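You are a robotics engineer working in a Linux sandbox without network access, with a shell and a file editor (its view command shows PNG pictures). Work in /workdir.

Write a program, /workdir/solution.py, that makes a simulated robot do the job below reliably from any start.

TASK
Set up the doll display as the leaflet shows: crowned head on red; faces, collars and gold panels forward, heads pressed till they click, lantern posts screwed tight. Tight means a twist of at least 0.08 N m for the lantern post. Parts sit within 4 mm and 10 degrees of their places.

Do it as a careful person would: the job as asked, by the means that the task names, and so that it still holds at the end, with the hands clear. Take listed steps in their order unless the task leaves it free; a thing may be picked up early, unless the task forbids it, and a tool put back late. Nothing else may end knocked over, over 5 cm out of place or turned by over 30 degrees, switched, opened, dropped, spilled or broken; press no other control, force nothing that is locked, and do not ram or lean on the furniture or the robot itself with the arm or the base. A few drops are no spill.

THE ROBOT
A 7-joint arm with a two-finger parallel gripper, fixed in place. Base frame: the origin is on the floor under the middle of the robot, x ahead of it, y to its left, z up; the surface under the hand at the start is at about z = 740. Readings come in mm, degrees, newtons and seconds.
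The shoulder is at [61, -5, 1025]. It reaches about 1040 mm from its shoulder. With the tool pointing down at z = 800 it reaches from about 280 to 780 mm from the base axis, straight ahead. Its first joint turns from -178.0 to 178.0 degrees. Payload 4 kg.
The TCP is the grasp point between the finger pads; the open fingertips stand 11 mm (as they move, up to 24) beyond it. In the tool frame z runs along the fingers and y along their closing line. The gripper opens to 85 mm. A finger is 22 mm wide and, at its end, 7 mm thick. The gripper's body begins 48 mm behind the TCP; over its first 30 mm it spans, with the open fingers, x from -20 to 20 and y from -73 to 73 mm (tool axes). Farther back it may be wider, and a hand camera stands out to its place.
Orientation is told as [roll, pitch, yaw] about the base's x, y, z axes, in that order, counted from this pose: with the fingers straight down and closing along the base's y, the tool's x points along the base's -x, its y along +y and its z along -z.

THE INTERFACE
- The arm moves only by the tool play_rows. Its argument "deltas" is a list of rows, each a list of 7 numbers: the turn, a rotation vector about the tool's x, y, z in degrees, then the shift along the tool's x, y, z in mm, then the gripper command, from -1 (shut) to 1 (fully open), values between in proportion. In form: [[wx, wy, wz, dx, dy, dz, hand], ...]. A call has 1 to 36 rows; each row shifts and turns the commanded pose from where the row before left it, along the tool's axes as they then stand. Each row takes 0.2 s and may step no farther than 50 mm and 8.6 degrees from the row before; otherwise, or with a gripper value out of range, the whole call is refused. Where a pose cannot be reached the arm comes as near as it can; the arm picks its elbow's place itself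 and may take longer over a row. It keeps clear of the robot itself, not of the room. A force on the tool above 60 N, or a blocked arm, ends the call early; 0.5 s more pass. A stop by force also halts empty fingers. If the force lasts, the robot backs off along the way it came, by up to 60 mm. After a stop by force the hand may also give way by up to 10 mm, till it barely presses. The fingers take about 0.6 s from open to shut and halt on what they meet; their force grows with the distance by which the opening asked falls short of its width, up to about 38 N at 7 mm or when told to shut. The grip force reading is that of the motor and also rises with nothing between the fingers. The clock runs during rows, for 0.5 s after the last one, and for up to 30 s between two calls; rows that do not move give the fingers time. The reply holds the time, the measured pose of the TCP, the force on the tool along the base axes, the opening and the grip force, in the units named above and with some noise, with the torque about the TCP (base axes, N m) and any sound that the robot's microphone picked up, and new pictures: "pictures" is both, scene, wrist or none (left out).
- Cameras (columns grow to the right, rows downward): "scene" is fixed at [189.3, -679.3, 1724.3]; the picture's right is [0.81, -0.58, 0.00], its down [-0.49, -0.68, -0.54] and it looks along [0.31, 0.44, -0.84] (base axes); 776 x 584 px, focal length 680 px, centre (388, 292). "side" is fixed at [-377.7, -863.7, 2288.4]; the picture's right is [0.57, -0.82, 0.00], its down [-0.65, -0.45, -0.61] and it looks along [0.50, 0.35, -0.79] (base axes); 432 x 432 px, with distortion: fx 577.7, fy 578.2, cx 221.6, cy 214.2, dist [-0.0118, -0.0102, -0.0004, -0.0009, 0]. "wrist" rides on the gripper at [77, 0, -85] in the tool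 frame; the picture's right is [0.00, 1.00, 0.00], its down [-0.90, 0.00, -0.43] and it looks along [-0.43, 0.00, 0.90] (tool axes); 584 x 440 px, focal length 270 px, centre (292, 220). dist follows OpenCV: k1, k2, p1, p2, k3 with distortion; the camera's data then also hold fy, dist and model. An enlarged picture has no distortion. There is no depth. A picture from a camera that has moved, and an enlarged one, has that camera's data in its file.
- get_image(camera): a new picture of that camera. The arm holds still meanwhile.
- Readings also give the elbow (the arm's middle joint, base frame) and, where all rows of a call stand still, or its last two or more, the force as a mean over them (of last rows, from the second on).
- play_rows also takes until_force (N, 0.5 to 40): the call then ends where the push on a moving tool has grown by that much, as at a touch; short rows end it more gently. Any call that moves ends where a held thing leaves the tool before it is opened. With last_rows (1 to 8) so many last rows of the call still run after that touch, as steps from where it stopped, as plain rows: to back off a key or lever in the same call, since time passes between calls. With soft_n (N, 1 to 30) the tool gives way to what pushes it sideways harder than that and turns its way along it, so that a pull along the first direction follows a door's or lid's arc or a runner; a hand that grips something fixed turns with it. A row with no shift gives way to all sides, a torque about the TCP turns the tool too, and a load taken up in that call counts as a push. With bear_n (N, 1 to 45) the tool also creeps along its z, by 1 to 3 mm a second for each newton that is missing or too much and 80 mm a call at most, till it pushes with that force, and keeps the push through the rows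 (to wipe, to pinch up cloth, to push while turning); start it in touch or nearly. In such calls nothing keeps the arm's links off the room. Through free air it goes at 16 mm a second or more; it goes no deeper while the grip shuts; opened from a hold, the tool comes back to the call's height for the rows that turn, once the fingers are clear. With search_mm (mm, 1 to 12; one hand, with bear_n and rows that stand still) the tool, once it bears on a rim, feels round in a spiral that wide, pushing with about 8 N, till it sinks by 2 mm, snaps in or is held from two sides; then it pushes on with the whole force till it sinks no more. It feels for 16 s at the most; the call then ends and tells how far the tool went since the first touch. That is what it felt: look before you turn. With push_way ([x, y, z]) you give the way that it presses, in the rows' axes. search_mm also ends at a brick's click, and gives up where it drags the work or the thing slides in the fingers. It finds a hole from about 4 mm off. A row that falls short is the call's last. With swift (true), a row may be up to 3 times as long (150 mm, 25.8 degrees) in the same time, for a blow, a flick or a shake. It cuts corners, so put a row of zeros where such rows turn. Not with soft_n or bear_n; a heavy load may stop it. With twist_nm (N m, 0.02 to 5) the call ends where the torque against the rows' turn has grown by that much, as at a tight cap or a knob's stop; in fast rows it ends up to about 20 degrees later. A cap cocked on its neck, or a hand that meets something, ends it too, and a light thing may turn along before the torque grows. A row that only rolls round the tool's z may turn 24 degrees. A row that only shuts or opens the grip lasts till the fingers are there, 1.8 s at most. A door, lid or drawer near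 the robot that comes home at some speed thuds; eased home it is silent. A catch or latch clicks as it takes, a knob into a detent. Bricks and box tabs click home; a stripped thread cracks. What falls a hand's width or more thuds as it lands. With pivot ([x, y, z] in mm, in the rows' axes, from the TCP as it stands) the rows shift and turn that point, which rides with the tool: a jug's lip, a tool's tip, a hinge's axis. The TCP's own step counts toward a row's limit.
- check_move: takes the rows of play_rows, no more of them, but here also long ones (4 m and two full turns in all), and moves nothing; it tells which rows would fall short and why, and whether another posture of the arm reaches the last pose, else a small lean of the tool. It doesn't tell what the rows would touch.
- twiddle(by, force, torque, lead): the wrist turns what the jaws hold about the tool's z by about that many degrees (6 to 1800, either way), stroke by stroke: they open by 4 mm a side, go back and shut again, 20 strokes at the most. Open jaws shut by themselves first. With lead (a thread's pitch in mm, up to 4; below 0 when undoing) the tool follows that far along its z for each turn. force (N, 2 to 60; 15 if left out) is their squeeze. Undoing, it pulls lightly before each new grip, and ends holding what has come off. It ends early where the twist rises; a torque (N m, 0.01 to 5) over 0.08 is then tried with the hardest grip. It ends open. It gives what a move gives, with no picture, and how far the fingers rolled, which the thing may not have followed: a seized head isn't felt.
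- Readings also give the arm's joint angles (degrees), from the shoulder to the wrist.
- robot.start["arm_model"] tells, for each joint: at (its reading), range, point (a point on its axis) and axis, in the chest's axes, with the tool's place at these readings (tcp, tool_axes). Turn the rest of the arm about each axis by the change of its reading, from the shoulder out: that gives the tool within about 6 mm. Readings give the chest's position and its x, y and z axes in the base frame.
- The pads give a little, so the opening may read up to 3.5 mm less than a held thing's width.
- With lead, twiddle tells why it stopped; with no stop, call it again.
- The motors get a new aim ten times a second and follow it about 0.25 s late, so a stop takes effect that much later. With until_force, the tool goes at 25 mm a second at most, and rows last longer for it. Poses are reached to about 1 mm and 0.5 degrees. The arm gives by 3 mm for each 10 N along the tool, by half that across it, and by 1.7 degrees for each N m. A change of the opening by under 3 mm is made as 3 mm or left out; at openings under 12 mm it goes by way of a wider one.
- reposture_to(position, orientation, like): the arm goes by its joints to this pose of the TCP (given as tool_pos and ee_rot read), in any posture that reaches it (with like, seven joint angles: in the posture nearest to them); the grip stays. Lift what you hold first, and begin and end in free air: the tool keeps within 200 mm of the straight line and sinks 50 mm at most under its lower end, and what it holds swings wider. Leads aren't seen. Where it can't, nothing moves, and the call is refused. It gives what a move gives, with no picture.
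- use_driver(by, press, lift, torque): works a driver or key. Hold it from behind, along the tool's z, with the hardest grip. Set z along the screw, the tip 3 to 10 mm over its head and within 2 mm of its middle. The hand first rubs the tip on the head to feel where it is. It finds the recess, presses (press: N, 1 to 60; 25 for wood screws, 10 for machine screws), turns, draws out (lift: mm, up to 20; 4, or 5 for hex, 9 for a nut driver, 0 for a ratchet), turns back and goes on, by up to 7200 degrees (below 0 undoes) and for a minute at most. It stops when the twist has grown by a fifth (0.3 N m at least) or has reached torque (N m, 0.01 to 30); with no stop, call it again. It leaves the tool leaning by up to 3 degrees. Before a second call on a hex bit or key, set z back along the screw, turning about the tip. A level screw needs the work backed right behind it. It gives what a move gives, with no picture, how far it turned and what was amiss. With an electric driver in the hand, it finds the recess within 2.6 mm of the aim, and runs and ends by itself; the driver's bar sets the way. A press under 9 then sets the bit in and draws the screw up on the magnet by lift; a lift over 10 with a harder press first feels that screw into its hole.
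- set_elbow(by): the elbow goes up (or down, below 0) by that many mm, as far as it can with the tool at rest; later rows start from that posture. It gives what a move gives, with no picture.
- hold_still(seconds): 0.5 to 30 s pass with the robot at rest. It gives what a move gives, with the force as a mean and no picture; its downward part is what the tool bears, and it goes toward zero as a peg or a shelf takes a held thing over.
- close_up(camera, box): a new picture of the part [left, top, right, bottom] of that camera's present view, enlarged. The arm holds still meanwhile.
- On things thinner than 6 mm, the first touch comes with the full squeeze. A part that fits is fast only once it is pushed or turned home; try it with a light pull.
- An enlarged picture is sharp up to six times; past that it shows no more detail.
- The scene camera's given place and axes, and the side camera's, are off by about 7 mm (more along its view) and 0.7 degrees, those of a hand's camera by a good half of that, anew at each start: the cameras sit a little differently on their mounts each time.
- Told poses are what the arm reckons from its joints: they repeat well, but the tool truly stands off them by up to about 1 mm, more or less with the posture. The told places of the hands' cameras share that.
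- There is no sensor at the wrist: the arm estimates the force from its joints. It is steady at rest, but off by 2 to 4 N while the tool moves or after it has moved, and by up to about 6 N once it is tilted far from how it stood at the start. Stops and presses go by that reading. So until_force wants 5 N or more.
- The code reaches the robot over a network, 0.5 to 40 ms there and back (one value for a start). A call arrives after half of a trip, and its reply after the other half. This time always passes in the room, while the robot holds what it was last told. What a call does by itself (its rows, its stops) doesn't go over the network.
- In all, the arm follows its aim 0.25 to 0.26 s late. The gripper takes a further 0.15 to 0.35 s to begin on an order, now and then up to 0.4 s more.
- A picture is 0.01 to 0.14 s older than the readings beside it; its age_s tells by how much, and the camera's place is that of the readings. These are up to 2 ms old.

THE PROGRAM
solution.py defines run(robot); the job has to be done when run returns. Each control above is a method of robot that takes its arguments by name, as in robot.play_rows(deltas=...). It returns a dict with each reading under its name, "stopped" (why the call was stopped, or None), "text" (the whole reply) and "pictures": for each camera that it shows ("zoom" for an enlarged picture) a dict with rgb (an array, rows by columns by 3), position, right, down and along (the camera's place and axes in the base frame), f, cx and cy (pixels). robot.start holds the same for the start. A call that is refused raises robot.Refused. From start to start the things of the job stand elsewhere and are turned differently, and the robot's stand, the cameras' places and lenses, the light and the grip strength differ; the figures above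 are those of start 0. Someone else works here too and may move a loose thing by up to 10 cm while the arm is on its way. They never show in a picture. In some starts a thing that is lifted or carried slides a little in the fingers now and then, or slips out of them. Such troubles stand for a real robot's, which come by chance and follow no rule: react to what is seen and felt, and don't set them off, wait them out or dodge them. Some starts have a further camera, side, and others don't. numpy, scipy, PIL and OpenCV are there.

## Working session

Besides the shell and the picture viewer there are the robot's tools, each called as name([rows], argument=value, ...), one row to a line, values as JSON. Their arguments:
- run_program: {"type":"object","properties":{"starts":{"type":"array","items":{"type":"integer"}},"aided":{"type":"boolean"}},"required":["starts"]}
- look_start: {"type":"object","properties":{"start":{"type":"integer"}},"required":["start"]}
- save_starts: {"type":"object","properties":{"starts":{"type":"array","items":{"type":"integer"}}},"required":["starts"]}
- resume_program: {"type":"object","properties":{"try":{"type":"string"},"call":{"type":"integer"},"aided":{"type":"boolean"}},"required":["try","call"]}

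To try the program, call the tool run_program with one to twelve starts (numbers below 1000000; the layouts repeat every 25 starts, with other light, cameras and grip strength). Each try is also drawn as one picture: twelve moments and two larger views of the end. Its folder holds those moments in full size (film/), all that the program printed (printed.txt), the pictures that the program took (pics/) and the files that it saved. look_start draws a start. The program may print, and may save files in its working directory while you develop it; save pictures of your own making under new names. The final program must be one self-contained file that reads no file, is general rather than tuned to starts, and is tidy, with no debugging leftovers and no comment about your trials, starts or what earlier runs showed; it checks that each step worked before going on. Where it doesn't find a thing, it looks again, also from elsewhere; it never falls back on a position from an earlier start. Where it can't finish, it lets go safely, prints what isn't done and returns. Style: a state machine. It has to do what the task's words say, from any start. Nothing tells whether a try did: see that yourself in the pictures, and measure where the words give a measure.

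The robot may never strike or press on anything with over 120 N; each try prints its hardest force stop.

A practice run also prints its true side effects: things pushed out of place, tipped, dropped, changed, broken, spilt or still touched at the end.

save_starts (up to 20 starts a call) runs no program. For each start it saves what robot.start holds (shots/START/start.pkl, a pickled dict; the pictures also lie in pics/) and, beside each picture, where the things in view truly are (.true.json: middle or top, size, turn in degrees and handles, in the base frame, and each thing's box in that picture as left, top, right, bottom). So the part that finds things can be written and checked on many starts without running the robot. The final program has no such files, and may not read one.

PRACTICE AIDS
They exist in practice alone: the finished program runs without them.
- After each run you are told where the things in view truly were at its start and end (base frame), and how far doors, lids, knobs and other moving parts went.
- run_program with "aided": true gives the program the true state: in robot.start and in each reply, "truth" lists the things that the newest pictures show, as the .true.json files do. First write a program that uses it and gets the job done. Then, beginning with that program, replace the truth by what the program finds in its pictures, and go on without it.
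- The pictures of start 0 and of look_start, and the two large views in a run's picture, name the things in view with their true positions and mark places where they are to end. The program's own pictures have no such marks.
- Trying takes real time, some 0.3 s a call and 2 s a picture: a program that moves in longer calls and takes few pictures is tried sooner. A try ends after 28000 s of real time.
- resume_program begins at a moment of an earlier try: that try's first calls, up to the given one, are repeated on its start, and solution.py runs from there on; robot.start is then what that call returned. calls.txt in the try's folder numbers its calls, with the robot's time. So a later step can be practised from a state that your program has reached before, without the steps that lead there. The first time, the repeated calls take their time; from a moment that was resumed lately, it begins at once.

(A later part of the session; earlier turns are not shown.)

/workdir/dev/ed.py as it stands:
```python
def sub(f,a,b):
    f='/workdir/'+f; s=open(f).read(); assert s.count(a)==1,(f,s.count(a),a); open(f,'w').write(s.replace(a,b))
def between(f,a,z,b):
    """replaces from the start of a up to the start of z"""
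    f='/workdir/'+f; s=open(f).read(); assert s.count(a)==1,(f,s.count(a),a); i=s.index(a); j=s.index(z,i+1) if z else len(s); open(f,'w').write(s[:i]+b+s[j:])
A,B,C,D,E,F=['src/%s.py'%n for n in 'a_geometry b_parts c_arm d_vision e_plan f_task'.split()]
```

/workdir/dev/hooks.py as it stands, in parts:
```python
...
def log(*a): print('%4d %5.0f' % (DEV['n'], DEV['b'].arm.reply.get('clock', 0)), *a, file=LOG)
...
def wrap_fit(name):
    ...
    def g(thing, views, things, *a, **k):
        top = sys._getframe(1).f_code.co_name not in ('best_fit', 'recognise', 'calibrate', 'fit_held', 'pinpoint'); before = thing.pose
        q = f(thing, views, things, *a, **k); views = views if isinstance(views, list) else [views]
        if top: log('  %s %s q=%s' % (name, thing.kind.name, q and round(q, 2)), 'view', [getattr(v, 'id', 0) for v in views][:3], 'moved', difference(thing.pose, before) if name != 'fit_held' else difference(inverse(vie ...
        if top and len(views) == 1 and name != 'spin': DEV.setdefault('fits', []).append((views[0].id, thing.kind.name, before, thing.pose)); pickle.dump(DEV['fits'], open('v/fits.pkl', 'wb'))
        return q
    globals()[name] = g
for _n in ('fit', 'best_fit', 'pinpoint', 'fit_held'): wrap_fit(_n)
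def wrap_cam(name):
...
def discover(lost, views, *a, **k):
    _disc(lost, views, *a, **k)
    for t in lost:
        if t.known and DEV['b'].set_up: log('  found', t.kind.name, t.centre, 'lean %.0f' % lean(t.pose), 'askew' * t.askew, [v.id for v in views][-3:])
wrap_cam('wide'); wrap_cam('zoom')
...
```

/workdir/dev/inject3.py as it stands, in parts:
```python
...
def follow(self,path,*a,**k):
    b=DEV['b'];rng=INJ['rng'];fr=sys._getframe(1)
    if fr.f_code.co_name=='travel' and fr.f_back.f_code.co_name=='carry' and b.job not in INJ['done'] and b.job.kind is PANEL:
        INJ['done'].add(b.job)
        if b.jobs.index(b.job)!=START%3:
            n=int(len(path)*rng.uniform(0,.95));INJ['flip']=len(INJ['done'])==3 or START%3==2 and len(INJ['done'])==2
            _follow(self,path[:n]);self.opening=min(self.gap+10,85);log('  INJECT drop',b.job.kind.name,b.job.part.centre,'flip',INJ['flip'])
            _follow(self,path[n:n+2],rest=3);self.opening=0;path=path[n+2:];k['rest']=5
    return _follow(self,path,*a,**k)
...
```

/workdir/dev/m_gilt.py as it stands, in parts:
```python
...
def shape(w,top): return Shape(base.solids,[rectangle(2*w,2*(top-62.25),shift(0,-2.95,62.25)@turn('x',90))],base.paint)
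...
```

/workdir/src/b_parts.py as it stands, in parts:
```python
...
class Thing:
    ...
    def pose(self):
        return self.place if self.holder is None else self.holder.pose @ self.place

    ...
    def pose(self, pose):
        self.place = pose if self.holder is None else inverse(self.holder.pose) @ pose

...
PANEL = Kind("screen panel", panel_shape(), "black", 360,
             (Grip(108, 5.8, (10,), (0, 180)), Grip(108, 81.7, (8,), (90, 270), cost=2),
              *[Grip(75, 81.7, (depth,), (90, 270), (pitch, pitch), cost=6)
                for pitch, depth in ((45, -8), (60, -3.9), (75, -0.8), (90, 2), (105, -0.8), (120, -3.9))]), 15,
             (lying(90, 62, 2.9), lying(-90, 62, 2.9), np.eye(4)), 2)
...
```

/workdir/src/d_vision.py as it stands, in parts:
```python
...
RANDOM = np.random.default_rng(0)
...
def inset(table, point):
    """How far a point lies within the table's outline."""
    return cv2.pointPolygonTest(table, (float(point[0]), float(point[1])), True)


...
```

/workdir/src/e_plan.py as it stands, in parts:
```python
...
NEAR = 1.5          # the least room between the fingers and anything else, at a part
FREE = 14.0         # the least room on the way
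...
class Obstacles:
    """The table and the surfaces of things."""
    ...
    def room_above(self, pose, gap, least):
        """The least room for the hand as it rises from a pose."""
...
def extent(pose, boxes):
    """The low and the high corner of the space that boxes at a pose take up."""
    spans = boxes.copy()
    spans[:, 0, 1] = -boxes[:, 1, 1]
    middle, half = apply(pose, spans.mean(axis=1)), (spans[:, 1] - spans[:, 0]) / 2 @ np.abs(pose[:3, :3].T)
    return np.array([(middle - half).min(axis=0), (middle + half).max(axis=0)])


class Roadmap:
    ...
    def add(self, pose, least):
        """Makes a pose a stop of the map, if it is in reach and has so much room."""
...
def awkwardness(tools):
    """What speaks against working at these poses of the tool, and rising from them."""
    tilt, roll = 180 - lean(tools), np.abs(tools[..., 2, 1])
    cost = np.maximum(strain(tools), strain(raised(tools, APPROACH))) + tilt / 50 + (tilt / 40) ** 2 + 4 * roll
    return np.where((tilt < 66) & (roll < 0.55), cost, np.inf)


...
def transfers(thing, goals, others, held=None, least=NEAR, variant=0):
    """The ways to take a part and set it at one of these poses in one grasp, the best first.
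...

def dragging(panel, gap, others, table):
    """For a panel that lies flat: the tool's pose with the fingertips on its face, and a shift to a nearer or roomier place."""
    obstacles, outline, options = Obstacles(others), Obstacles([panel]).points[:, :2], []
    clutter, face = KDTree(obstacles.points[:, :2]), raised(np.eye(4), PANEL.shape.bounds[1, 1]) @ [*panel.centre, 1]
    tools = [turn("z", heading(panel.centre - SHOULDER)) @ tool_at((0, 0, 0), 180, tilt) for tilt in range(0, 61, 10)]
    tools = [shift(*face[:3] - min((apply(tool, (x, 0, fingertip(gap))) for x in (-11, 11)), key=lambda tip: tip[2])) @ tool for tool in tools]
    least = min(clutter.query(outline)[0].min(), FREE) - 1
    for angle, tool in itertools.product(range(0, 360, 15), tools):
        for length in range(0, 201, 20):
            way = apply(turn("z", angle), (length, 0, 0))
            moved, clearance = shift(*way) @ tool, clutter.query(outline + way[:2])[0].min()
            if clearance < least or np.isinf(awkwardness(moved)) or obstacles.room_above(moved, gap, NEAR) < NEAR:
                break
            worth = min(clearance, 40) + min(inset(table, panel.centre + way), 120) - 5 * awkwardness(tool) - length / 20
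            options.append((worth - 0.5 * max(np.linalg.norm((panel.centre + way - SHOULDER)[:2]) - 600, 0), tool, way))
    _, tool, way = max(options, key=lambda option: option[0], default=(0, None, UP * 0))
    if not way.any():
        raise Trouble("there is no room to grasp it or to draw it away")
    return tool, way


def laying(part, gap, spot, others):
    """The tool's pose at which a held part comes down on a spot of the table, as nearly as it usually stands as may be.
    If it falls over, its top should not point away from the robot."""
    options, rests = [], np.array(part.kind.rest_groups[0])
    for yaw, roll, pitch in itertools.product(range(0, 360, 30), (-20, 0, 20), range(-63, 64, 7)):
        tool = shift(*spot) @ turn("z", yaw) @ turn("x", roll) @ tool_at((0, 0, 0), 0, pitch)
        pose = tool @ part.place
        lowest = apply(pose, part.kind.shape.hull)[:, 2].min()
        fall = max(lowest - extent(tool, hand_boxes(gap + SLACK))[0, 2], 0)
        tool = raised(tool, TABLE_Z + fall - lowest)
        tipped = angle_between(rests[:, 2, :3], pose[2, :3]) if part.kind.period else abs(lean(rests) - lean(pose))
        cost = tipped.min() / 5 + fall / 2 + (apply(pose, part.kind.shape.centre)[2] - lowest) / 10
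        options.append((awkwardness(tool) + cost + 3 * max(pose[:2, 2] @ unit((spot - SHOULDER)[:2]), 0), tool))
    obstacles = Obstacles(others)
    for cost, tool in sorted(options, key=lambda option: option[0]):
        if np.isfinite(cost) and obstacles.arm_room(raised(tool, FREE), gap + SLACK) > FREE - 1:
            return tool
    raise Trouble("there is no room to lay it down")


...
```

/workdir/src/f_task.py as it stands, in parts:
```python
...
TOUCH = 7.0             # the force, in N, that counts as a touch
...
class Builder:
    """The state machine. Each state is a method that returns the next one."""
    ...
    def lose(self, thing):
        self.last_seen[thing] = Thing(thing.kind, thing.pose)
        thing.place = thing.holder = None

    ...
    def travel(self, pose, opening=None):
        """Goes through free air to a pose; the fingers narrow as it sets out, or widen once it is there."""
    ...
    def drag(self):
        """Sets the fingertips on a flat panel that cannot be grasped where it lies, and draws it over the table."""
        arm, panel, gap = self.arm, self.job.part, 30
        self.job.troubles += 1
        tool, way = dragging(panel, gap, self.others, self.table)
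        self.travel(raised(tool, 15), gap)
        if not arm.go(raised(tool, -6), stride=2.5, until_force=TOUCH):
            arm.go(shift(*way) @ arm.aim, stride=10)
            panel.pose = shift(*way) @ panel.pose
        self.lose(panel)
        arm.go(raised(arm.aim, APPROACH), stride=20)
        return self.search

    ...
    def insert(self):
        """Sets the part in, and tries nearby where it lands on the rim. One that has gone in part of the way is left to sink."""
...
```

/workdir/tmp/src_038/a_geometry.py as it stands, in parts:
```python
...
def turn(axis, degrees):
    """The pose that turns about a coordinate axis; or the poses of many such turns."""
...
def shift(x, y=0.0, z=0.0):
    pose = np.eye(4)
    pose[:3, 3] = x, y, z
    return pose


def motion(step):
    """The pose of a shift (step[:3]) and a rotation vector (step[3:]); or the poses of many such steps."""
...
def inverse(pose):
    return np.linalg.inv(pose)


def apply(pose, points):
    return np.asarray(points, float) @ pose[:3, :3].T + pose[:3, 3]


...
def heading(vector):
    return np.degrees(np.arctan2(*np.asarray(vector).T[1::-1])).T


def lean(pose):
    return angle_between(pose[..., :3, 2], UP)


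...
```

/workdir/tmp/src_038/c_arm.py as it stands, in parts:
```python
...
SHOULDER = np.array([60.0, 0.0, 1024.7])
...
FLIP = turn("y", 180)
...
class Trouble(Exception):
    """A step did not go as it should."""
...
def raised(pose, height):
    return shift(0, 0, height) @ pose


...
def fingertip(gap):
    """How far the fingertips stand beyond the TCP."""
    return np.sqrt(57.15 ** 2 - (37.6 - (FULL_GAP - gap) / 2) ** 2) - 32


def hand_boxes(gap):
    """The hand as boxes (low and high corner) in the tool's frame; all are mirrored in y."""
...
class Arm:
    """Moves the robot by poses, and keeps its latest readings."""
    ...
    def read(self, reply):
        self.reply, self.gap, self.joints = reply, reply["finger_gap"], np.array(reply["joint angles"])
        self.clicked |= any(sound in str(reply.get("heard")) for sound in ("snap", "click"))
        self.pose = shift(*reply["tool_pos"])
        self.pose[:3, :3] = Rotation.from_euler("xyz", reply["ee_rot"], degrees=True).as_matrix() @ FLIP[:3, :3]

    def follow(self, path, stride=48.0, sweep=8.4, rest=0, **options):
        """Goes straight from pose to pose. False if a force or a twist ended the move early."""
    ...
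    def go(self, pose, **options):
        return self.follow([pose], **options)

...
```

View /tmp/s.png

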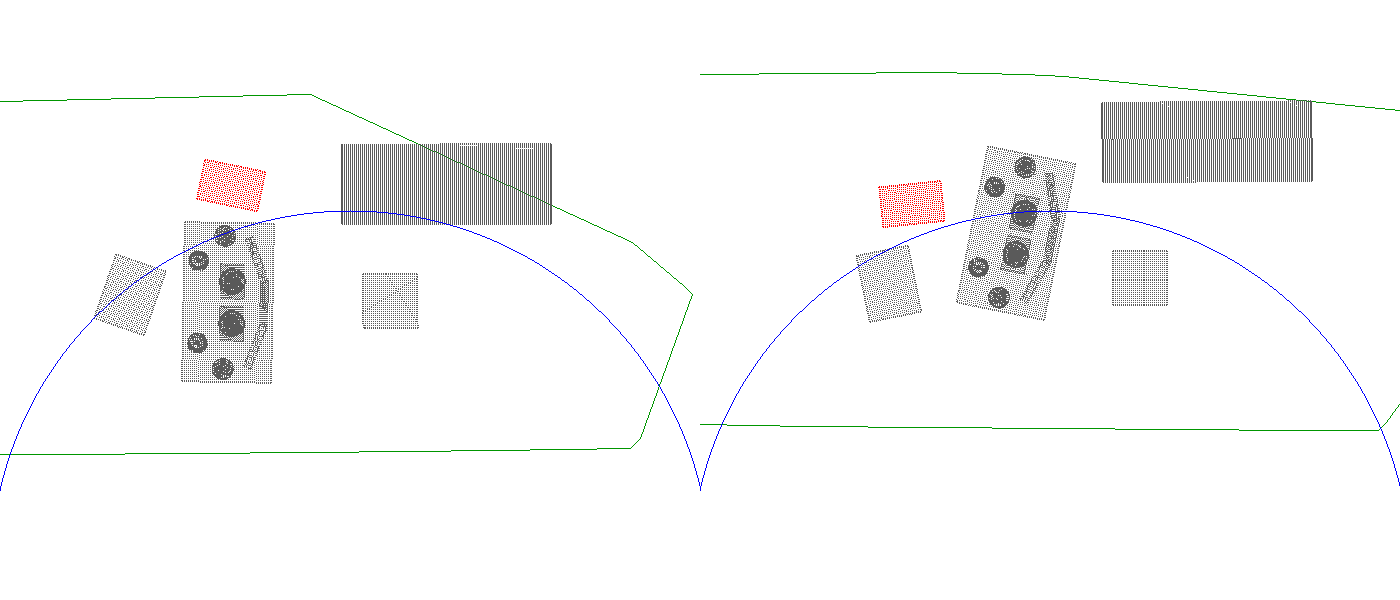

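```bash
cd /workdir; cat > /tmp/e.py <<'E'
import sys;sys.path.insert(0,'dev')
from ed import *
s=open(E).read();a=s.index('def dragging(');z=s.index('def laying(')
open(E,'w').write(s[:a]+'''def dragging(panel, gap, others, table):
    """The tool's way as its fingertips, set on a panel that lies flat, draw and turn that to where it can be grasped."""
    obstacles, middle = Obstacles(others), shift(*panel.centre)
    clutter, outline = KDTree(obstacles.points[:, :2]), Obstacles([panel]).points[::9]
    yaws, tilts = np.reshape(np.meshgrid(np.arange(-75, 76, 15) + heading(panel.centre - SHOULDER), np.arange(0, 61, 10)), (2, -1))
    tools = raised(middle, PANEL.shape.bounds[1, 1]) @ turn("z", yaws + 180) @ turn("y", tilts) @ FLIP @ shift(11, 0, -fingertip(gap))
    steps = RANDOM.uniform(-1, 1, (600, 6)) * (160, 160, 0, 0, 0, 90)
    for step in sorted(steps, key=lambda step: np.abs(step).sum() + 2 * np.linalg.norm(panel.centre + step[:3] - SHOULDER)):
        moves = middle @ motion(np.linspace(0 * step, step, 9)) @ inverse(middle)
        rooms = np.array([clutter.query(apply(move, outline)[:, :2])[0].min() for move in moves])
        moved, ways = Thing(PANEL, moves[-1] @ panel.pose), moves @ tools[:, None]
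        if rooms.min() > min(rooms[0], FREE) - 1 and inset(table, moved.centre) > 90 and any(transfers(moved, [moved.pose], others)):
            costs = awkwardness(ways).max(axis=1)
            for way in ways[np.argsort(costs)[:np.isfinite(costs).sum()]]:
                if all(obstacles.room_above(tool, gap, NEAR) > NEAR for tool in way):
                    return way
    raise Trouble("there is no room to grasp it or to draw it away")


'''+s[z:])
s=open(F).read();a=s.index('        tool, way = dragging(');z=s.index('        self.lose(panel)\n')
open(F,'w').write(s[:a]+'''        way = dragging(panel, gap, self.others, self.table)
        self.travel(raised(way[0], 15), gap)
        if not arm.go(raised(way[0], -6), stride=2.5, until_force=TOUCH):
            arm.follow(raised(way[1:], arm.aim[2, 3] - way[0, 2, 3]), stride=10, sweep=4)
            panel.pose = way[-1] @ inverse(way[0]) @ panel.pose
'''+s[z:])
E
python /tmp/e.py
cd dev; python - <<'E'
from dry import *
for t in (0,30,60):
    T=turn('z',180)@turn('y',t)@FLIP@shift(11,0,-fingertip(30));print(extent(T,hand_boxes(30)[:1]),T[:3,2])
E
(timeout 500 python t_tumble.py far 2 14 3 7 17 18 19 20 > /tmp/a.txt 2>&1 & timeout 500 python t_tumble.py far 21 22 23 24 > /tmp/b.txt 2>&1; wait); cat /tmp/a.txt /tmp/b.txt
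```

```text
[[ -0.  -22.5   0. ]
 [ 22.   22.5  38. ]] [-0.  0. -1.]
[[-19.  -22.5   0. ]
 [ 19.1  22.5  43.9]] [ 0.5 -0.  -0.9]
[[-32.9 -22.5   0. ]
 [ 11.   22.5  38.1]] [ 0.9 -0.  -0.5]
far 2 FAIL r 805 cpu 28 least 35.0 | drag x5; !drag screen panel: there is no room to grasp it or to draw it away x5
far 14 FAIL r 812 cpu 26 least 35.0 | drag x5; !drag screen panel: there is no room to grasp it or to draw it away x5
far 3 ok r 827 cpu 7 least -0.9 | drag; !drag screen panel: there is no room to grasp it or to draw it away; park panel 90; park panel 0; lean 5
far 7 FAIL r 829 cpu 24 least 35.0 | drag x5; !drag screen panel: there is no room to grasp it or to draw it away x5
far 17 ok r 751 cpu 1 least 0.0 | park panel 90; lean 8w; park panel rack; lean 5
far 18 ok r 800 cpu 0 least 0.8 | park panel 0; lean 5
far 19 ok r 730 cpu 0 least 0.8 | park panel 0; lean 4
far 20 ok r 768 cpu 1 least 0.8 | park panel 90; lean 5w; park panel rack; lean 5
far 21 FAIL r 872 cpu 34 least 35.0 | drag x5; !drag screen panel: there is no room to grasp it or to draw it away x5
far 22 ok r 768 cpu 0 least -0.3 | lean 8w; park panel rack; lean 5
far 23 FAIL r 773 cpu 37 least 35.0 | drag x5; !drag screen panel: there is no room to grasp it or to draw it away x5
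far 24 FAIL r 870 cpu 18 least 35.0 | drag x5; !drag screen panel: there is no room to grasp it or to draw it away x5
```

```bash
cd /workdir; cat > /tmp/e.py <<'E'
import sys;sys.path.insert(0,'dev')
from ed import *
sub(E,'''        if rooms.min() > min(rooms[0], FREE) - 1 and inset(table, moved.centre) > 90 and any(transfers(moved, [moved.pose], others)):
            costs = awkwardness(ways).max(axis=1)
''','''        costs, free = awkwardness(ways).max(axis=1), rooms.min() > min(rooms[0], FREE) - 1 and inset(table, moved.centre) > 90
        if free and np.isfinite(costs).any() and any(transfers(moved, [moved.pose], others, least=0.1)):
''')
E
python /tmp/e.py
cd dev; (timeout 500 python t_tumble.py far 2 14 3 7  > /tmp/a.txt 2>&1 & timeout 500 python t_tumble.py far 21 23 24 > /tmp/b.txt 2>&1; wait); cat /tmp/a.txt /tmp/b.txt
```

```text
far 2 ok r 805 cpu 3 least 0.2 | drag; (90->90 z2); park panel 90; lean 5w; park panel rack; lean 5
far 14 ok r 812 cpu 1 least -0.3 | drag; (90->90 z2); park panel 90; lean 5w; park panel rack; lean 5
far 3 ok r 827 cpu 2 least -1.7 | drag; (90->90 z2); park panel 90; park panel 0; lean 5
far 7 ok r 829 cpu 2 least 0.4 | drag; (90->90 z2); park panel 90; lean 8w; park panel rack; lean 5
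far 21 ok r 872 cpu 2 least 0.1 | drag; (90->90 z2); park panel 90; park panel 0; lean 5
far 23 ok r 773 cpu 2 least -0.8 | drag; (90->90 z2); park panel 90; park panel 0; lean 5
far 24 FAIL r 870 cpu 21 least 35.0 | drag x5; !drag screen panel: there is no room to grasp it or to draw it away x5
```

```bash
cd /workdir; cat > dev/inject4.py <<'E'
# ======== injected: panels only; one drops at the lift, one on the way; a flat one is dragged once
START=int(os.getcwd().split('start')[-1]);INJ=dict(rng=np.random.default_rng(START),done=set(),dragged=False)
_choose=Builder.choose
def choose(self):
    self.jobs=[j for j in self.jobs if j.kind is PANEL]
    if self.job not in self.jobs: self.job=self.jobs[0]
    return _choose(self)
Builder.choose=choose
_follow=Arm.follow
def follow(self,path,*a,**k):
    b=DEV['b'];rng=INJ['rng'];fr=sys._getframe(1)
    if b.job.kind is PANEL and b.job not in INJ['done'] and b.holding:
        i=b.jobs.index(b.job)
        if fr.f_back.f_code.co_name=='grip' and i<2:
            INJ['done'].add(b.job);h=rng.uniform(15,45);log('  INJECT drop at lift',round(h))
            _follow(self,[raised(self.aim,h)],stride=25);self.opening=min(self.gap+12,85);_follow(self,path,stride=25,rest=3);self.opening=0;path=[];k['rest']=5
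        elif fr.f_code.co_name=='travel' and fr.f_back.f_code.co_name=='carry' and i==2:
            INJ['done'].add(b.job);n=int(len(path)*rng.uniform(.2,.9))
            _follow(self,path[:n]);self.opening=min(self.gap+10,85);log('  INJECT drop',b.job.part.centre)
            _follow(self,path[n:n+2],rest=3);self.opening=0;path=path[n+2:];k['rest']=5
    return _follow(self,path,*a,**k)
Arm.follow=follow
_plan=Builder.plan
def plan(self):
    p=self.job.part
    if not INJ['dragged'] and p.holder is None and not p.askew and lean(p.pose)>45:
        INJ['dragged']=True;log('  INJECT drag');return self.drag
    return _plan(self)
Builder.plan=plan
_dragging=dragging
def dragging(panel,*a):
    w=_dragging(panel,*a);P=w[-1]@inverse(w[0])@panel.pose
    log('  drag from',panel.centre,round(heading(panel.pose[:3,2])),'to',apply(P,PANEL.shape.centre),round(heading(P[:3,2])),'tilt',round(180-lean(w[0])));return w
E
python - <<'E'
s=open('/workdir/dev/hooks.py').read()
s=s.replace("'lean %.0f' % lean(t.pose), 'askew' * t.askew","'lean %.0f hd %.0f' % (lean(t.pose), heading(t.pose[:3, 2])), 'askew' * t.askew")
s=s.replace("not in ('best_fit', 'recognise',","not in ('best_fit', 'fit_slotted', 'recognise',").replace("for _n in ('fit', 'best_fit', 'pinpoint', 'fit_held')","for _n in ('fit', 'best_fit', 'pinpoint', 'fit_held', 'fit_slotted')")
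open('/workdir/dev/hooks.py','w').write(s)
E
cat dev/mk.sh; bash dev/mk.sh None None dev/inject4.py
```

```text
# mk.sh [RESUME tuple] [STOP state] [extra file]
cd /workdir; cat src/[a-f]_*.py dev/hooks.py $3 > solution.py; echo "RESUME=${1:-None}; STOP=${2:-None}" >> solution.py; python -m py_compile solution.py
```

run_program(starts=[506,507,513,514,515,521,524,502], aided=true)

```text
start 506: the program ran to its end; ended at 389 s after 257 calls; force stops 0; side effects: none; picture: runs/039_start506/film.png
truly, at the start (base frame, mm): doll plinth middle [695.0, 178.0, 768.0], turned -168.0 degrees; screen panel middle [537.0, 401.0, 806.0], turned -87.0 degrees; screen panel middle [587.0, 403.0, 806.0], turned -87.0 degrees; screen panel middle [637.0, 405.0, 806.0], turned -87.0 degrees; rush mat middle [811.0, 412.0, 747.0], turned 119.0 degrees; blue doll body middle [696.0, 512.0, 761.0], turned 177.0 degrees; tree tub middle [570.0, -257.0, 753.0], turned 17.0 degrees; green toy tree middle [678.0, -251.0, 775.0], turned 96.0 degrees; lantern globe middle [438.0, -86.0, 757.0], turned -128.0 degrees; rush mat middle [429.0, 468.0, 747.0], turned 28.0 degrees; red doll body middle [648.0, 0.0, 761.0], turned -155.0 degrees; tree tub middle [518.0, -102.0, 753.0], turned -129.0 degrees; pink toy tree middle [385.0, 70.0, 775.0], turned -177.0 degrees; lantern globe middle [470.0, -322.0, 757.0], turned -151.0 degrees; capped doll head middle [482.0, 18.0, 754.0], turned 67.0 degrees; lantern post middle [504.0, -216.0, 752.0], turned -83.0 degrees
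truly, at the end (base frame, mm): doll plinth middle [695.0, 178.0, 768.0], turned -168.0 degrees; screen panel middle [620.0, 105.0, 826.0], turned 172.0 degrees; screen panel middle [710.0, 108.0, 826.0], turned -168.0 degrees; screen panel middle [791.0, 144.0, 827.0], turned -148.0 degrees; rush mat middle [811.0, 412.0, 747.0], turned 119.0 degrees; blue doll body middle [696.0, 512.0, 761.0], turned 177.0 degrees; tree tub middle [570.0, -257.0, 753.0], turned 17.0 degrees; green toy tree middle [678.0, -251.0, 775.0], turned 96.0 degrees; lantern globe middle [438.0, -86.0, 757.0], turned -128.0 degrees; rush mat middle [429.0, 468.0, 747.0], turned 28.0 degrees; red doll body middle [648.0, 0.0, 761.0], turned -155.0 degrees; tree tub middle [518.0, -102.0, 753.0], turned -129.0 degrees; pink toy tree middle [385.0, 70.0, 775.0], turned -177.0 degrees; lantern globe middle [470.0, -322.0, 757.0], turned -151.0 degrees; capped doll head middle [482.0, 18.0, 754.0], turned 67.0 degrees; lantern post middle [504.0, -216.0, 752.0], turned -83.0 degrees
screen panel: it slipped out of the fingers
screen panel: it slipped out of the fingers
screen panel: it slipped out of the fingers
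screen panel: it slipped out of the fingers
The display is set up.

start 507: the program ran to its end; ended at 823 s after 635 calls; force stops 0; side effects: none; picture: runs/039_start507/film.png
truly, at the start (base frame, mm): doll plinth middle [645.0, 107.0, 768.0], turned -17.0 degrees; screen panel middle [591.0, 337.0, 806.0], turned -96.0 degrees; screen panel middle [641.0, 332.0, 806.0], turned -96.0 degrees; screen panel middle [690.0, 326.0, 806.0], turned -96.0 degrees; rush mat middle [435.0, 346.0, 747.0], turned 16.0 degrees; blue doll body middle [582.0, 500.0, 761.0], turned -59.0 degrees; tree tub middle [545.0, -375.0, 753.0], turned -61.0 degrees; green toy tree middle [646.0, -319.0, 775.0], turned 115.0 degrees; lantern globe middle [732.0, -325.0, 757.0], turned 14.0 degrees; rush mat middle [467.0, 472.0, 747.0], turned 70.0 degrees; red doll body middle [407.0, 218.0, 761.0], turned -15.0 degrees; tree tub middle [422.0, -339.0, 753.0], turned -125.0 degrees; pink toy tree middle [428.0, -110.0, 775.0], turned 153.0 degrees; lantern globe middle [421.0, -211.0, 757.0], turned 178.0 degrees; capped doll head middle [730.0, -244.0, 754.0], turned 91.0 degrees; lantern post middle [517.0, -222.0, 752.0], turned -127.0 degrees
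truly, at the end (base frame, mm): doll plinth middle [645.0, 107.0, 768.0], turned -17.0 degrees; screen panel middle [633.0, 131.0, 793.0], turned 75.0 degrees; screen panel middle [668.0, 179.0, 827.0], turned -17.0 degrees; screen panel middle [746.0, 134.0, 826.0], turned -37.0 degrees; rush mat middle [435.0, 346.0, 747.0], turned 16.0 degrees; blue doll body middle [582.0, 500.0, 761.0], turned -59.0 degrees; tree tub middle [545.0, -375.0, 753.0], turned -61.0 degrees; green toy tree middle [646.0, -319.0, 775.0], turned 115.0 degrees; lantern globe middle [732.0, -325.0, 757.0], turned 14.0 degrees; rush mat middle [467.0, 472.0, 747.0], turned 70.0 degrees; red doll body middle [407.0, 218.0, 761.0], turned -15.0 degrees; tree tub middle [422.0, -339.0, 753.0], turned -125.0 degrees; pink toy tree middle [428.0, -110.0, 775.0], turned 153.0 degrees; lantern globe middle [421.0, -211.0, 757.0], turned 178.0 degrees; capped doll head middle [730.0, -244.0, 754.0], turned 91.0 degrees; lantern post middle [517.0, -222.0, 752.0], turned -127.0 degrees
screen panel: it slipped out of the fingers
screen panel: it slipped out of the fingers
screen panel: it slipped out of the fingers
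screen panel: it or the plinth was not found
screen panel: it or the plinth was not found
screen panel: it or the plinth was not found
screen panel: it or the plinth was not found
screen panel: it or the plinth was not found
screen panel: it or the plinth was not found
screen panel: it or the plinth was not found
screen panel: it or the plinth was not found
screen panel: it or the plinth was not found
Not done: screen panel

start 513: the program ran to its end; ended at 443 s after 277 calls; force stops 0; side effects: none; picture: runs/039_start513/film.png
truly, at the start (base frame, mm): doll plinth middle [613.0, 33.0, 768.0], turned -86.0 degrees; screen panel middle [593.0, 286.0, 806.0], turned -98.0 degrees; screen panel middle [643.0, 278.0, 806.0], turned -98.0 degrees; screen panel middle [692.0, 271.0, 806.0], turned -98.0 degrees; rush mat middle [509.0, 305.0, 747.0], turned 52.0 degrees; blue doll body middle [670.0, 397.0, 761.0], turned 143.0 degrees; tree tub middle [379.0, -120.0, 753.0], turned -79.0 degrees; green toy tree middle [500.0, -408.0, 775.0], turned 178.0 degrees; lantern globe middle [408.0, -199.0, 757.0], turned 90.0 degrees; rush mat middle [540.0, 417.0, 747.0], turned -27.0 degrees; red doll body middle [463.0, 203.0, 761.0], turned -3.0 degrees; tree tub middle [461.0, 54.0, 753.0], turned 124.0 degrees; pink toy tree middle [511.0, -313.0, 775.0], turned 4.0 degrees; lantern globe middle [719.0, -400.0, 757.0], turned 73.0 degrees; capped doll head middle [725.0, -325.0, 754.0], turned 149.0 degrees; lantern post middle [475.0, -218.0, 752.0], turned 62.0 degrees
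truly, at the end (base frame, mm): doll plinth middle [613.0, 33.0, 768.0], turned -86.0 degrees; screen panel middle [806.0, 101.0, 743.0], turned -95.0 degrees; screen panel middle [682.0, 37.0, 827.0], turned -86.0 degrees; screen panel middle [675.0, -51.0, 826.0], turned -106.0 degrees; rush mat middle [509.0, 305.0, 747.0], turned 52.0 degrees; blue doll body middle [670.0, 397.0, 761.0], turned 143.0 degrees; tree tub middle [379.0, -120.0, 753.0], turned -79.0 degrees; green toy tree middle [500.0, -408.0, 775.0], turned 178.0 degrees; lantern globe middle [408.0, -199.0, 757.0], turned 90.0 degrees; rush mat middle [540.0, 417.0, 747.0], turned -27.0 degrees; red doll body middle [463.0, 203.0, 761.0], turned -3.0 degrees; tree tub middle [461.0, 54.0, 753.0], turned 124.0 degrees; pink toy tree middle [511.0, -313.0, 775.0], turned 4.0 degrees; lantern globe middle [719.0, -400.0, 757.0], turned 73.0 degrees; capped doll head middle [725.0, -325.0, 754.0], turned 149.0 degrees; lantern post middle [475.0, -218.0, 752.0], turned 62.0 degrees
screen panel: it slipped out of the fingers
screen panel: it slipped out of the fingers
screen panel: it slipped out of the fingers
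screen panel: it slipped out of the fingers
screen panel: it slipped out of the fingers
screen panel: it did not go into its place
screen panel: there is no room to lean it
screen panel: there is no room to lean it
screen panel: there is no room to grasp it or to draw it away
Not done: screen panel

start 514: the program ran to its end; ended at 822 s after 592 calls; force stops 0; side effects: none; picture: runs/039_start514/film.png
truly, at the start (base frame, mm): doll plinth middle [734.0, 67.0, 768.0], turned 168.0 degrees; screen panel middle [584.0, 313.0, 806.0], turned -78.0 degrees; screen panel middle [633.0, 323.0, 806.0], turned -78.0 degrees; screen panel middle [682.0, 333.0, 806.0], turned -78.0 degrees; rush mat middle [426.0, 153.0, 747.0], turned -150.0 degrees; blue doll body middle [413.0, 35.0, 761.0], turned -165.0 degrees; tree tub middle [465.0, -229.0, 753.0], turned -5.0 degrees; green toy tree middle [470.0, -295.0, 775.0], turned 32.0 degrees; lantern globe middle [593.0, -294.0, 757.0], turned -60.0 degrees; rush mat middle [777.0, 380.0, 747.0], turned 88.0 degrees; red doll body middle [458.0, 409.0, 761.0], turned 76.0 degrees; tree tub middle [672.0, -315.0, 753.0], turned 59.0 degrees; pink toy tree middle [516.0, -157.0, 775.0], turned -155.0 degrees; lantern globe middle [392.0, -84.0, 757.0], turned -118.0 degrees; capped doll head middle [773.0, -141.0, 754.0], turned 108.0 degrees; lantern post middle [541.0, -397.0, 752.0], turned 163.0 degrees
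truly, at the end (base frame, mm): doll plinth middle [734.0, 67.0, 768.0], turned 168.0 degrees; screen panel middle [583.0, 313.0, 807.0], turned -78.0 degrees; screen panel middle [613.0, 319.0, 825.0], turned -78.0 degrees; screen panel middle [809.0, -6.0, 826.0], turned -172.0 degrees; rush mat middle [426.0, 153.0, 747.0], turned -150.0 degrees; blue doll body middle [413.0, 35.0, 761.0], turned -165.0 degrees; tree tub middle [465.0, -229.0, 753.0], turned -5.0 degrees; green toy tree middle [470.0, -295.0, 775.0], turned 32.0 degrees; lantern globe middle [593.0, -294.0, 757.0], turned -60.0 degrees; rush mat middle [777.0, 380.0, 747.0], turned 88.0 degrees; red doll body middle [458.0, 409.0, 761.0], turned 76.0 degrees; tree tub middle [672.0, -315.0, 753.0], turned 59.0 degrees; pink toy tree middle [516.0, -157.0, 775.0], turned -155.0 degrees; lantern globe middle [392.0, -84.0, 757.0], turned -118.0 degrees; capped doll head middle [773.0, -141.0, 754.0], turned 108.0 degrees; lantern post middle [541.0, -397.0, 752.0], turned 163.0 degrees
screen panel: it slipped out of the fingers
screen panel: it slipped out of the fingers
screen panel: it or the plinth was not found
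screen panel: it or the plinth was not found
screen panel: it or the plinth was not found
screen panel: it or the plinth was not found
screen panel: it or the plinth was not found
screen panel: it or the plinth was not found
screen panel: it or the plinth was not found
screen panel: it or the plinth was not found
screen panel: it or the plinth was not found
Not done: screen panel, screen panel

start 515: the program ran to its end; ended at 426 s after 273 calls; force stops 0; side effects: none; picture: runs/039_start515/film.png
truly, at the start (base frame, mm): doll plinth middle [719.0, -21.0, 768.0], turned -156.0 degrees; screen panel middle [663.0, 203.0, 806.0], turned -72.0 degrees; screen panel middle [710.0, 219.0, 806.0], turned -72.0 degrees; screen panel middle [757.0, 235.0, 806.0], turned -72.0 degrees; rush mat middle [420.0, -155.0, 747.0], turned 9.0 degrees; blue doll body middle [423.0, 131.0, 761.0], turned 46.0 degrees; tree tub middle [652.0, -458.0, 753.0], turned 71.0 degrees; green toy tree middle [504.0, -222.0, 775.0], turned 38.0 degrees; lantern globe middle [498.0, 27.0, 757.0], turned 93.0 degrees; rush mat middle [525.0, 385.0, 747.0], turned 17.0 degrees; red doll body middle [480.0, 232.0, 761.0], turned 77.0 degrees; tree tub middle [447.0, -429.0, 753.0], turned -176.0 degrees; pink toy tree middle [648.0, -214.0, 775.0], turned 45.0 degrees; lantern globe middle [414.0, -30.0, 757.0], turned 134.0 degrees; capped doll head middle [335.0, -326.0, 754.0], turned -140.0 degrees; lantern post middle [524.0, -423.0, 752.0], turned 71.0 degrees
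truly, at the end (base frame, mm): doll plinth middle [719.0, -21.0, 768.0], turned -156.0 degrees; screen panel middle [661.0, -107.0, 826.0], turned -176.0 degrees; screen panel middle [748.0, -86.0, 826.0], turned -156.0 degrees; screen panel middle [822.0, -37.0, 826.0], turned -137.0 degrees; rush mat middle [420.0, -155.0, 747.0], turned 9.0 degrees; blue doll body middle [423.0, 131.0, 761.0], turned 46.0 degrees; tree tub middle [652.0, -458.0, 753.0], turned 71.0 degrees; green toy tree middle [504.0, -222.0, 775.0], turned 38.0 degrees; lantern globe middle [498.0, 27.0, 757.0], turned 93.0 degrees; rush mat middle [525.0, 385.0, 747.0], turned 17.0 degrees; red doll body middle [480.0, 232.0, 761.0], turned 77.0 degrees; tree tub middle [447.0, -429.0, 753.0], turned -176.0 degrees; pink toy tree middle [627.0, -248.0, 774.0], turned 89.0 degrees; lantern globe middle [414.0, -30.0, 757.0], turned 134.0 degrees; capped doll head middle [335.0, -326.0, 754.0], turned -140.0 degrees; lantern post middle [524.0, -423.0, 752.0], turned 71.0 degrees
screen panel: it slipped out of the fingers
screen panel: it slipped out of the fingers
screen panel: it slipped out of the fingers
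the pink tree has been moved
The display is set up.

start 521: the program ran to its end; ended at 1106 s after 762 calls; force stops 0; side effects: none; picture: runs/039_start521/film.png
truly, at the start (base frame, mm): doll plinth middle [764.0, 40.0, 768.0], turned -156.0 degrees; screen panel middle [519.0, 271.0, 806.0], turned -76.0 degrees; screen panel middle [567.0, 283.0, 806.0], turned -76.0 degrees; screen panel middle [616.0, 295.0, 806.0], turned -76.0 degrees; rush mat middle [741.0, 242.0, 747.0], turned 135.0 degrees; blue doll body middle [403.0, 291.0, 761.0], turned -11.0 degrees; tree tub middle [543.0, 113.0, 753.0], turned -83.0 degrees; green toy tree middle [745.0, -168.0, 775.0], turned 25.0 degrees; lantern globe middle [526.0, -33.0, 757.0], turned -60.0 degrees; rush mat middle [479.0, 419.0, 747.0], turned -61.0 degrees; red doll body middle [426.0, 110.0, 761.0], turned 160.0 degrees; tree tub middle [534.0, -111.0, 753.0], turned 4.0 degrees; pink toy tree middle [602.0, -166.0, 775.0], turned -60.0 degrees; lantern globe middle [427.0, -26.0, 757.0], turned -32.0 degrees; capped doll head middle [484.0, -185.0, 754.0], turned -47.0 degrees; lantern post middle [532.0, -281.0, 752.0], turned 30.0 degrees
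truly, at the end (base frame, mm): doll plinth middle [764.0, 40.0, 768.0], turned -156.0 degrees; screen panel middle [705.0, -47.0, 826.0], turned -176.0 degrees; screen panel middle [791.0, -24.0, 827.0], turned -156.0 degrees; screen panel middle [867.0, 24.0, 826.0], turned -136.0 degrees; rush mat middle [741.0, 242.0, 747.0], turned 135.0 degrees; blue doll body middle [403.0, 291.0, 761.0], turned -11.0 degrees; tree tub middle [543.0, 113.0, 753.0], turned -83.0 degrees; green toy tree middle [796.0, -293.0, 759.0], turned 20.0 degrees; lantern globe middle [526.0, -33.0, 757.0], turned -60.0 degrees; rush mat middle [479.0, 419.0, 747.0], turned -61.0 degrees; red doll body middle [426.0, 110.0, 761.0], turned 160.0 degrees; tree tub middle [534.0, -111.0, 753.0], turned 4.0 degrees; pink toy tree middle [602.0, -166.0, 775.0], turned -60.0 degrees; lantern globe middle [427.0, -26.0, 757.0], turned -32.0 degrees; capped doll head middle [484.0, -185.0, 754.0], turned -47.0 degrees; lantern post middle [532.0, -281.0, 752.0], turned 30.0 degrees
screen panel: it slipped out of the fingers
screen panel: it or the plinth was not found
screen panel: it or the plinth was not found
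screen panel: it does not sit in its place
screen panel: it slipped out of the fingers
screen panel: it does not sit in its place
screen panel: it slipped out of the fingers
the green tree has been moved
the screen panel has been moved
The display is set up.

start 524: the program ran to its end; ended at 539 s after 379 calls; force stops 0; side effects: none; picture: runs/039_start524/film.png
truly, at the start (base frame, mm): doll plinth middle [774.0, -9.0, 768.0], turned 89.0 degrees; screen panel middle [586.0, 249.0, 806.0], turned -92.0 degrees; screen panel middle [636.0, 247.0, 806.0], turned -92.0 degrees; screen panel middle [685.0, 245.0, 806.0], turned -92.0 degrees; rush mat middle [547.0, 120.0, 747.0], turned 6.0 degrees; blue doll body middle [478.0, 35.0, 761.0], turned 169.0 degrees; tree tub middle [736.0, -467.0, 753.0], turned 2.0 degrees; green toy tree middle [472.0, -312.0, 775.0], turned 37.0 degrees; lantern globe middle [626.0, 66.0, 757.0], turned -92.0 degrees; rush mat middle [477.0, 204.0, 747.0], turned -43.0 degrees; red doll body middle [545.0, -47.0, 761.0], turned 13.0 degrees; tree tub middle [438.0, -121.0, 753.0], turned 163.0 degrees; pink toy tree middle [631.0, -11.0, 775.0], turned 71.0 degrees; lantern globe middle [536.0, -131.0, 757.0], turned -116.0 degrees; capped doll head middle [632.0, -157.0, 754.0], turned -119.0 degrees; lantern post middle [553.0, -243.0, 752.0], turned -81.0 degrees
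truly, at the end (base frame, mm): doll plinth middle [774.0, -9.0, 768.0], turned 89.0 degrees; screen panel middle [716.0, -96.0, 826.0], turned 108.0 degrees; screen panel middle [702.0, -7.0, 826.0], turned 88.0 degrees; screen panel middle [717.0, 81.0, 827.0], turned 69.0 degrees; rush mat middle [547.0, 120.0, 747.0], turned 6.0 degrees; blue doll body middle [478.0, 35.0, 761.0], turned 169.0 degrees; tree tub middle [736.0, -467.0, 753.0], turned 2.0 degrees; green toy tree middle [472.0, -312.0, 775.0], turned 37.0 degrees; lantern globe middle [626.0, 66.0, 757.0], turned -92.0 degrees; rush mat middle [477.0, 204.0, 747.0], turned -43.0 degrees; red doll body middle [545.0, -47.0, 761.0], turned 13.0 degrees; tree tub middle [438.0, -121.0, 753.0], turned 163.0 degrees; pink toy tree middle [616.0, -52.0, 759.0], turned 74.0 degrees; lantern globe middle [536.0, -131.0, 757.0], turned -116.0 degrees; capped doll head middle [632.0, -157.0, 754.0], turned -119.0 degrees; lantern post middle [553.0, -243.0, 752.0], turned -81.0 degrees
screen panel: it slipped out of the fingers
screen panel: it slipped out of the fingers
screen panel: it slipped out of the fingers
the pink tree has been moved
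The display is set up.

start 502: the program ran to its end; ended at 580 s after 404 calls; force stops 0; side effects: none; picture: runs/039_start502/film.png
truly, at the start (base frame, mm): doll plinth middle [595.0, 244.0, 768.0], turned 179.0 degrees; screen panel middle [563.0, 456.0, 806.0], turned -109.0 degrees; screen panel middle [610.0, 440.0, 806.0], turned -109.0 degrees; screen panel middle [658.0, 424.0, 806.0], turned -109.0 degrees; rush mat middle [367.0, 215.0, 747.0], turned -6.0 degrees; blue doll body middle [373.0, 325.0, 761.0], turned 78.0 degrees; tree tub middle [378.0, 16.0, 753.0], turned -103.0 degrees; green toy tree middle [528.0, 94.0, 775.0], turned 115.0 degrees; lantern globe middle [408.0, -68.0, 757.0], turned 133.0 degrees; rush mat middle [461.0, 563.0, 747.0], turned -40.0 degrees; red doll body middle [437.0, 425.0, 761.0], turned -9.0 degrees; tree tub middle [415.0, -298.0, 753.0], turned 137.0 degrees; pink toy tree middle [453.0, 9.0, 775.0], turned -34.0 degrees; lantern globe middle [434.0, -181.0, 757.0], turned 45.0 degrees; capped doll head middle [512.0, 26.0, 754.0], turned 51.0 degrees; lantern post middle [609.0, -202.0, 752.0], turned -91.0 degrees
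truly, at the end (base frame, mm): doll plinth middle [595.0, 244.0, 768.0], turned 179.0 degrees; screen panel middle [598.0, -411.0, 743.0], turned 120.0 degrees; screen panel middle [592.0, 172.0, 826.0], turned 179.0 degrees; screen panel middle [681.0, 186.0, 826.0], turned -161.0 degrees; rush mat middle [367.0, 215.0, 747.0], turned -6.0 degrees; blue doll body middle [373.0, 325.0, 761.0], turned 78.0 degrees; tree tub middle [378.0, 16.0, 753.0], turned -103.0 degrees; green toy tree middle [528.0, 94.0, 775.0], turned 115.0 degrees; lantern globe middle [408.0, -68.0, 757.0], turned 133.0 degrees; rush mat middle [461.0, 563.0, 747.0], turned -40.0 degrees; red doll body middle [437.0, 425.0, 761.0], turned -9.0 degrees; tree tub middle [415.0, -298.0, 753.0], turned 137.0 degrees; pink toy tree middle [453.0, 9.0, 775.0], turned -34.0 degrees; lantern globe middle [434.0, -181.0, 757.0], turned 45.0 degrees; capped doll head middle [512.0, 26.0, 754.0], turned 51.0 degrees; lantern post middle [609.0, -202.0, 752.0], turned -91.0 degrees
screen panel: it slipped out of the fingers
screen panel: it slipped out of the fingers
screen panel: it slipped out of the fingers
screen panel: it did not go into its place
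screen panel: there is no room to lean it
screen panel: there is no room to lean it
the screen panel has been moved
screen panel: it did not go into its place
screen panel: it did not go into its place
screen panel: it did not go into its place
screen panel: it did not go into its place
screen panel: it did not go into its place
Not done: screen panel
```

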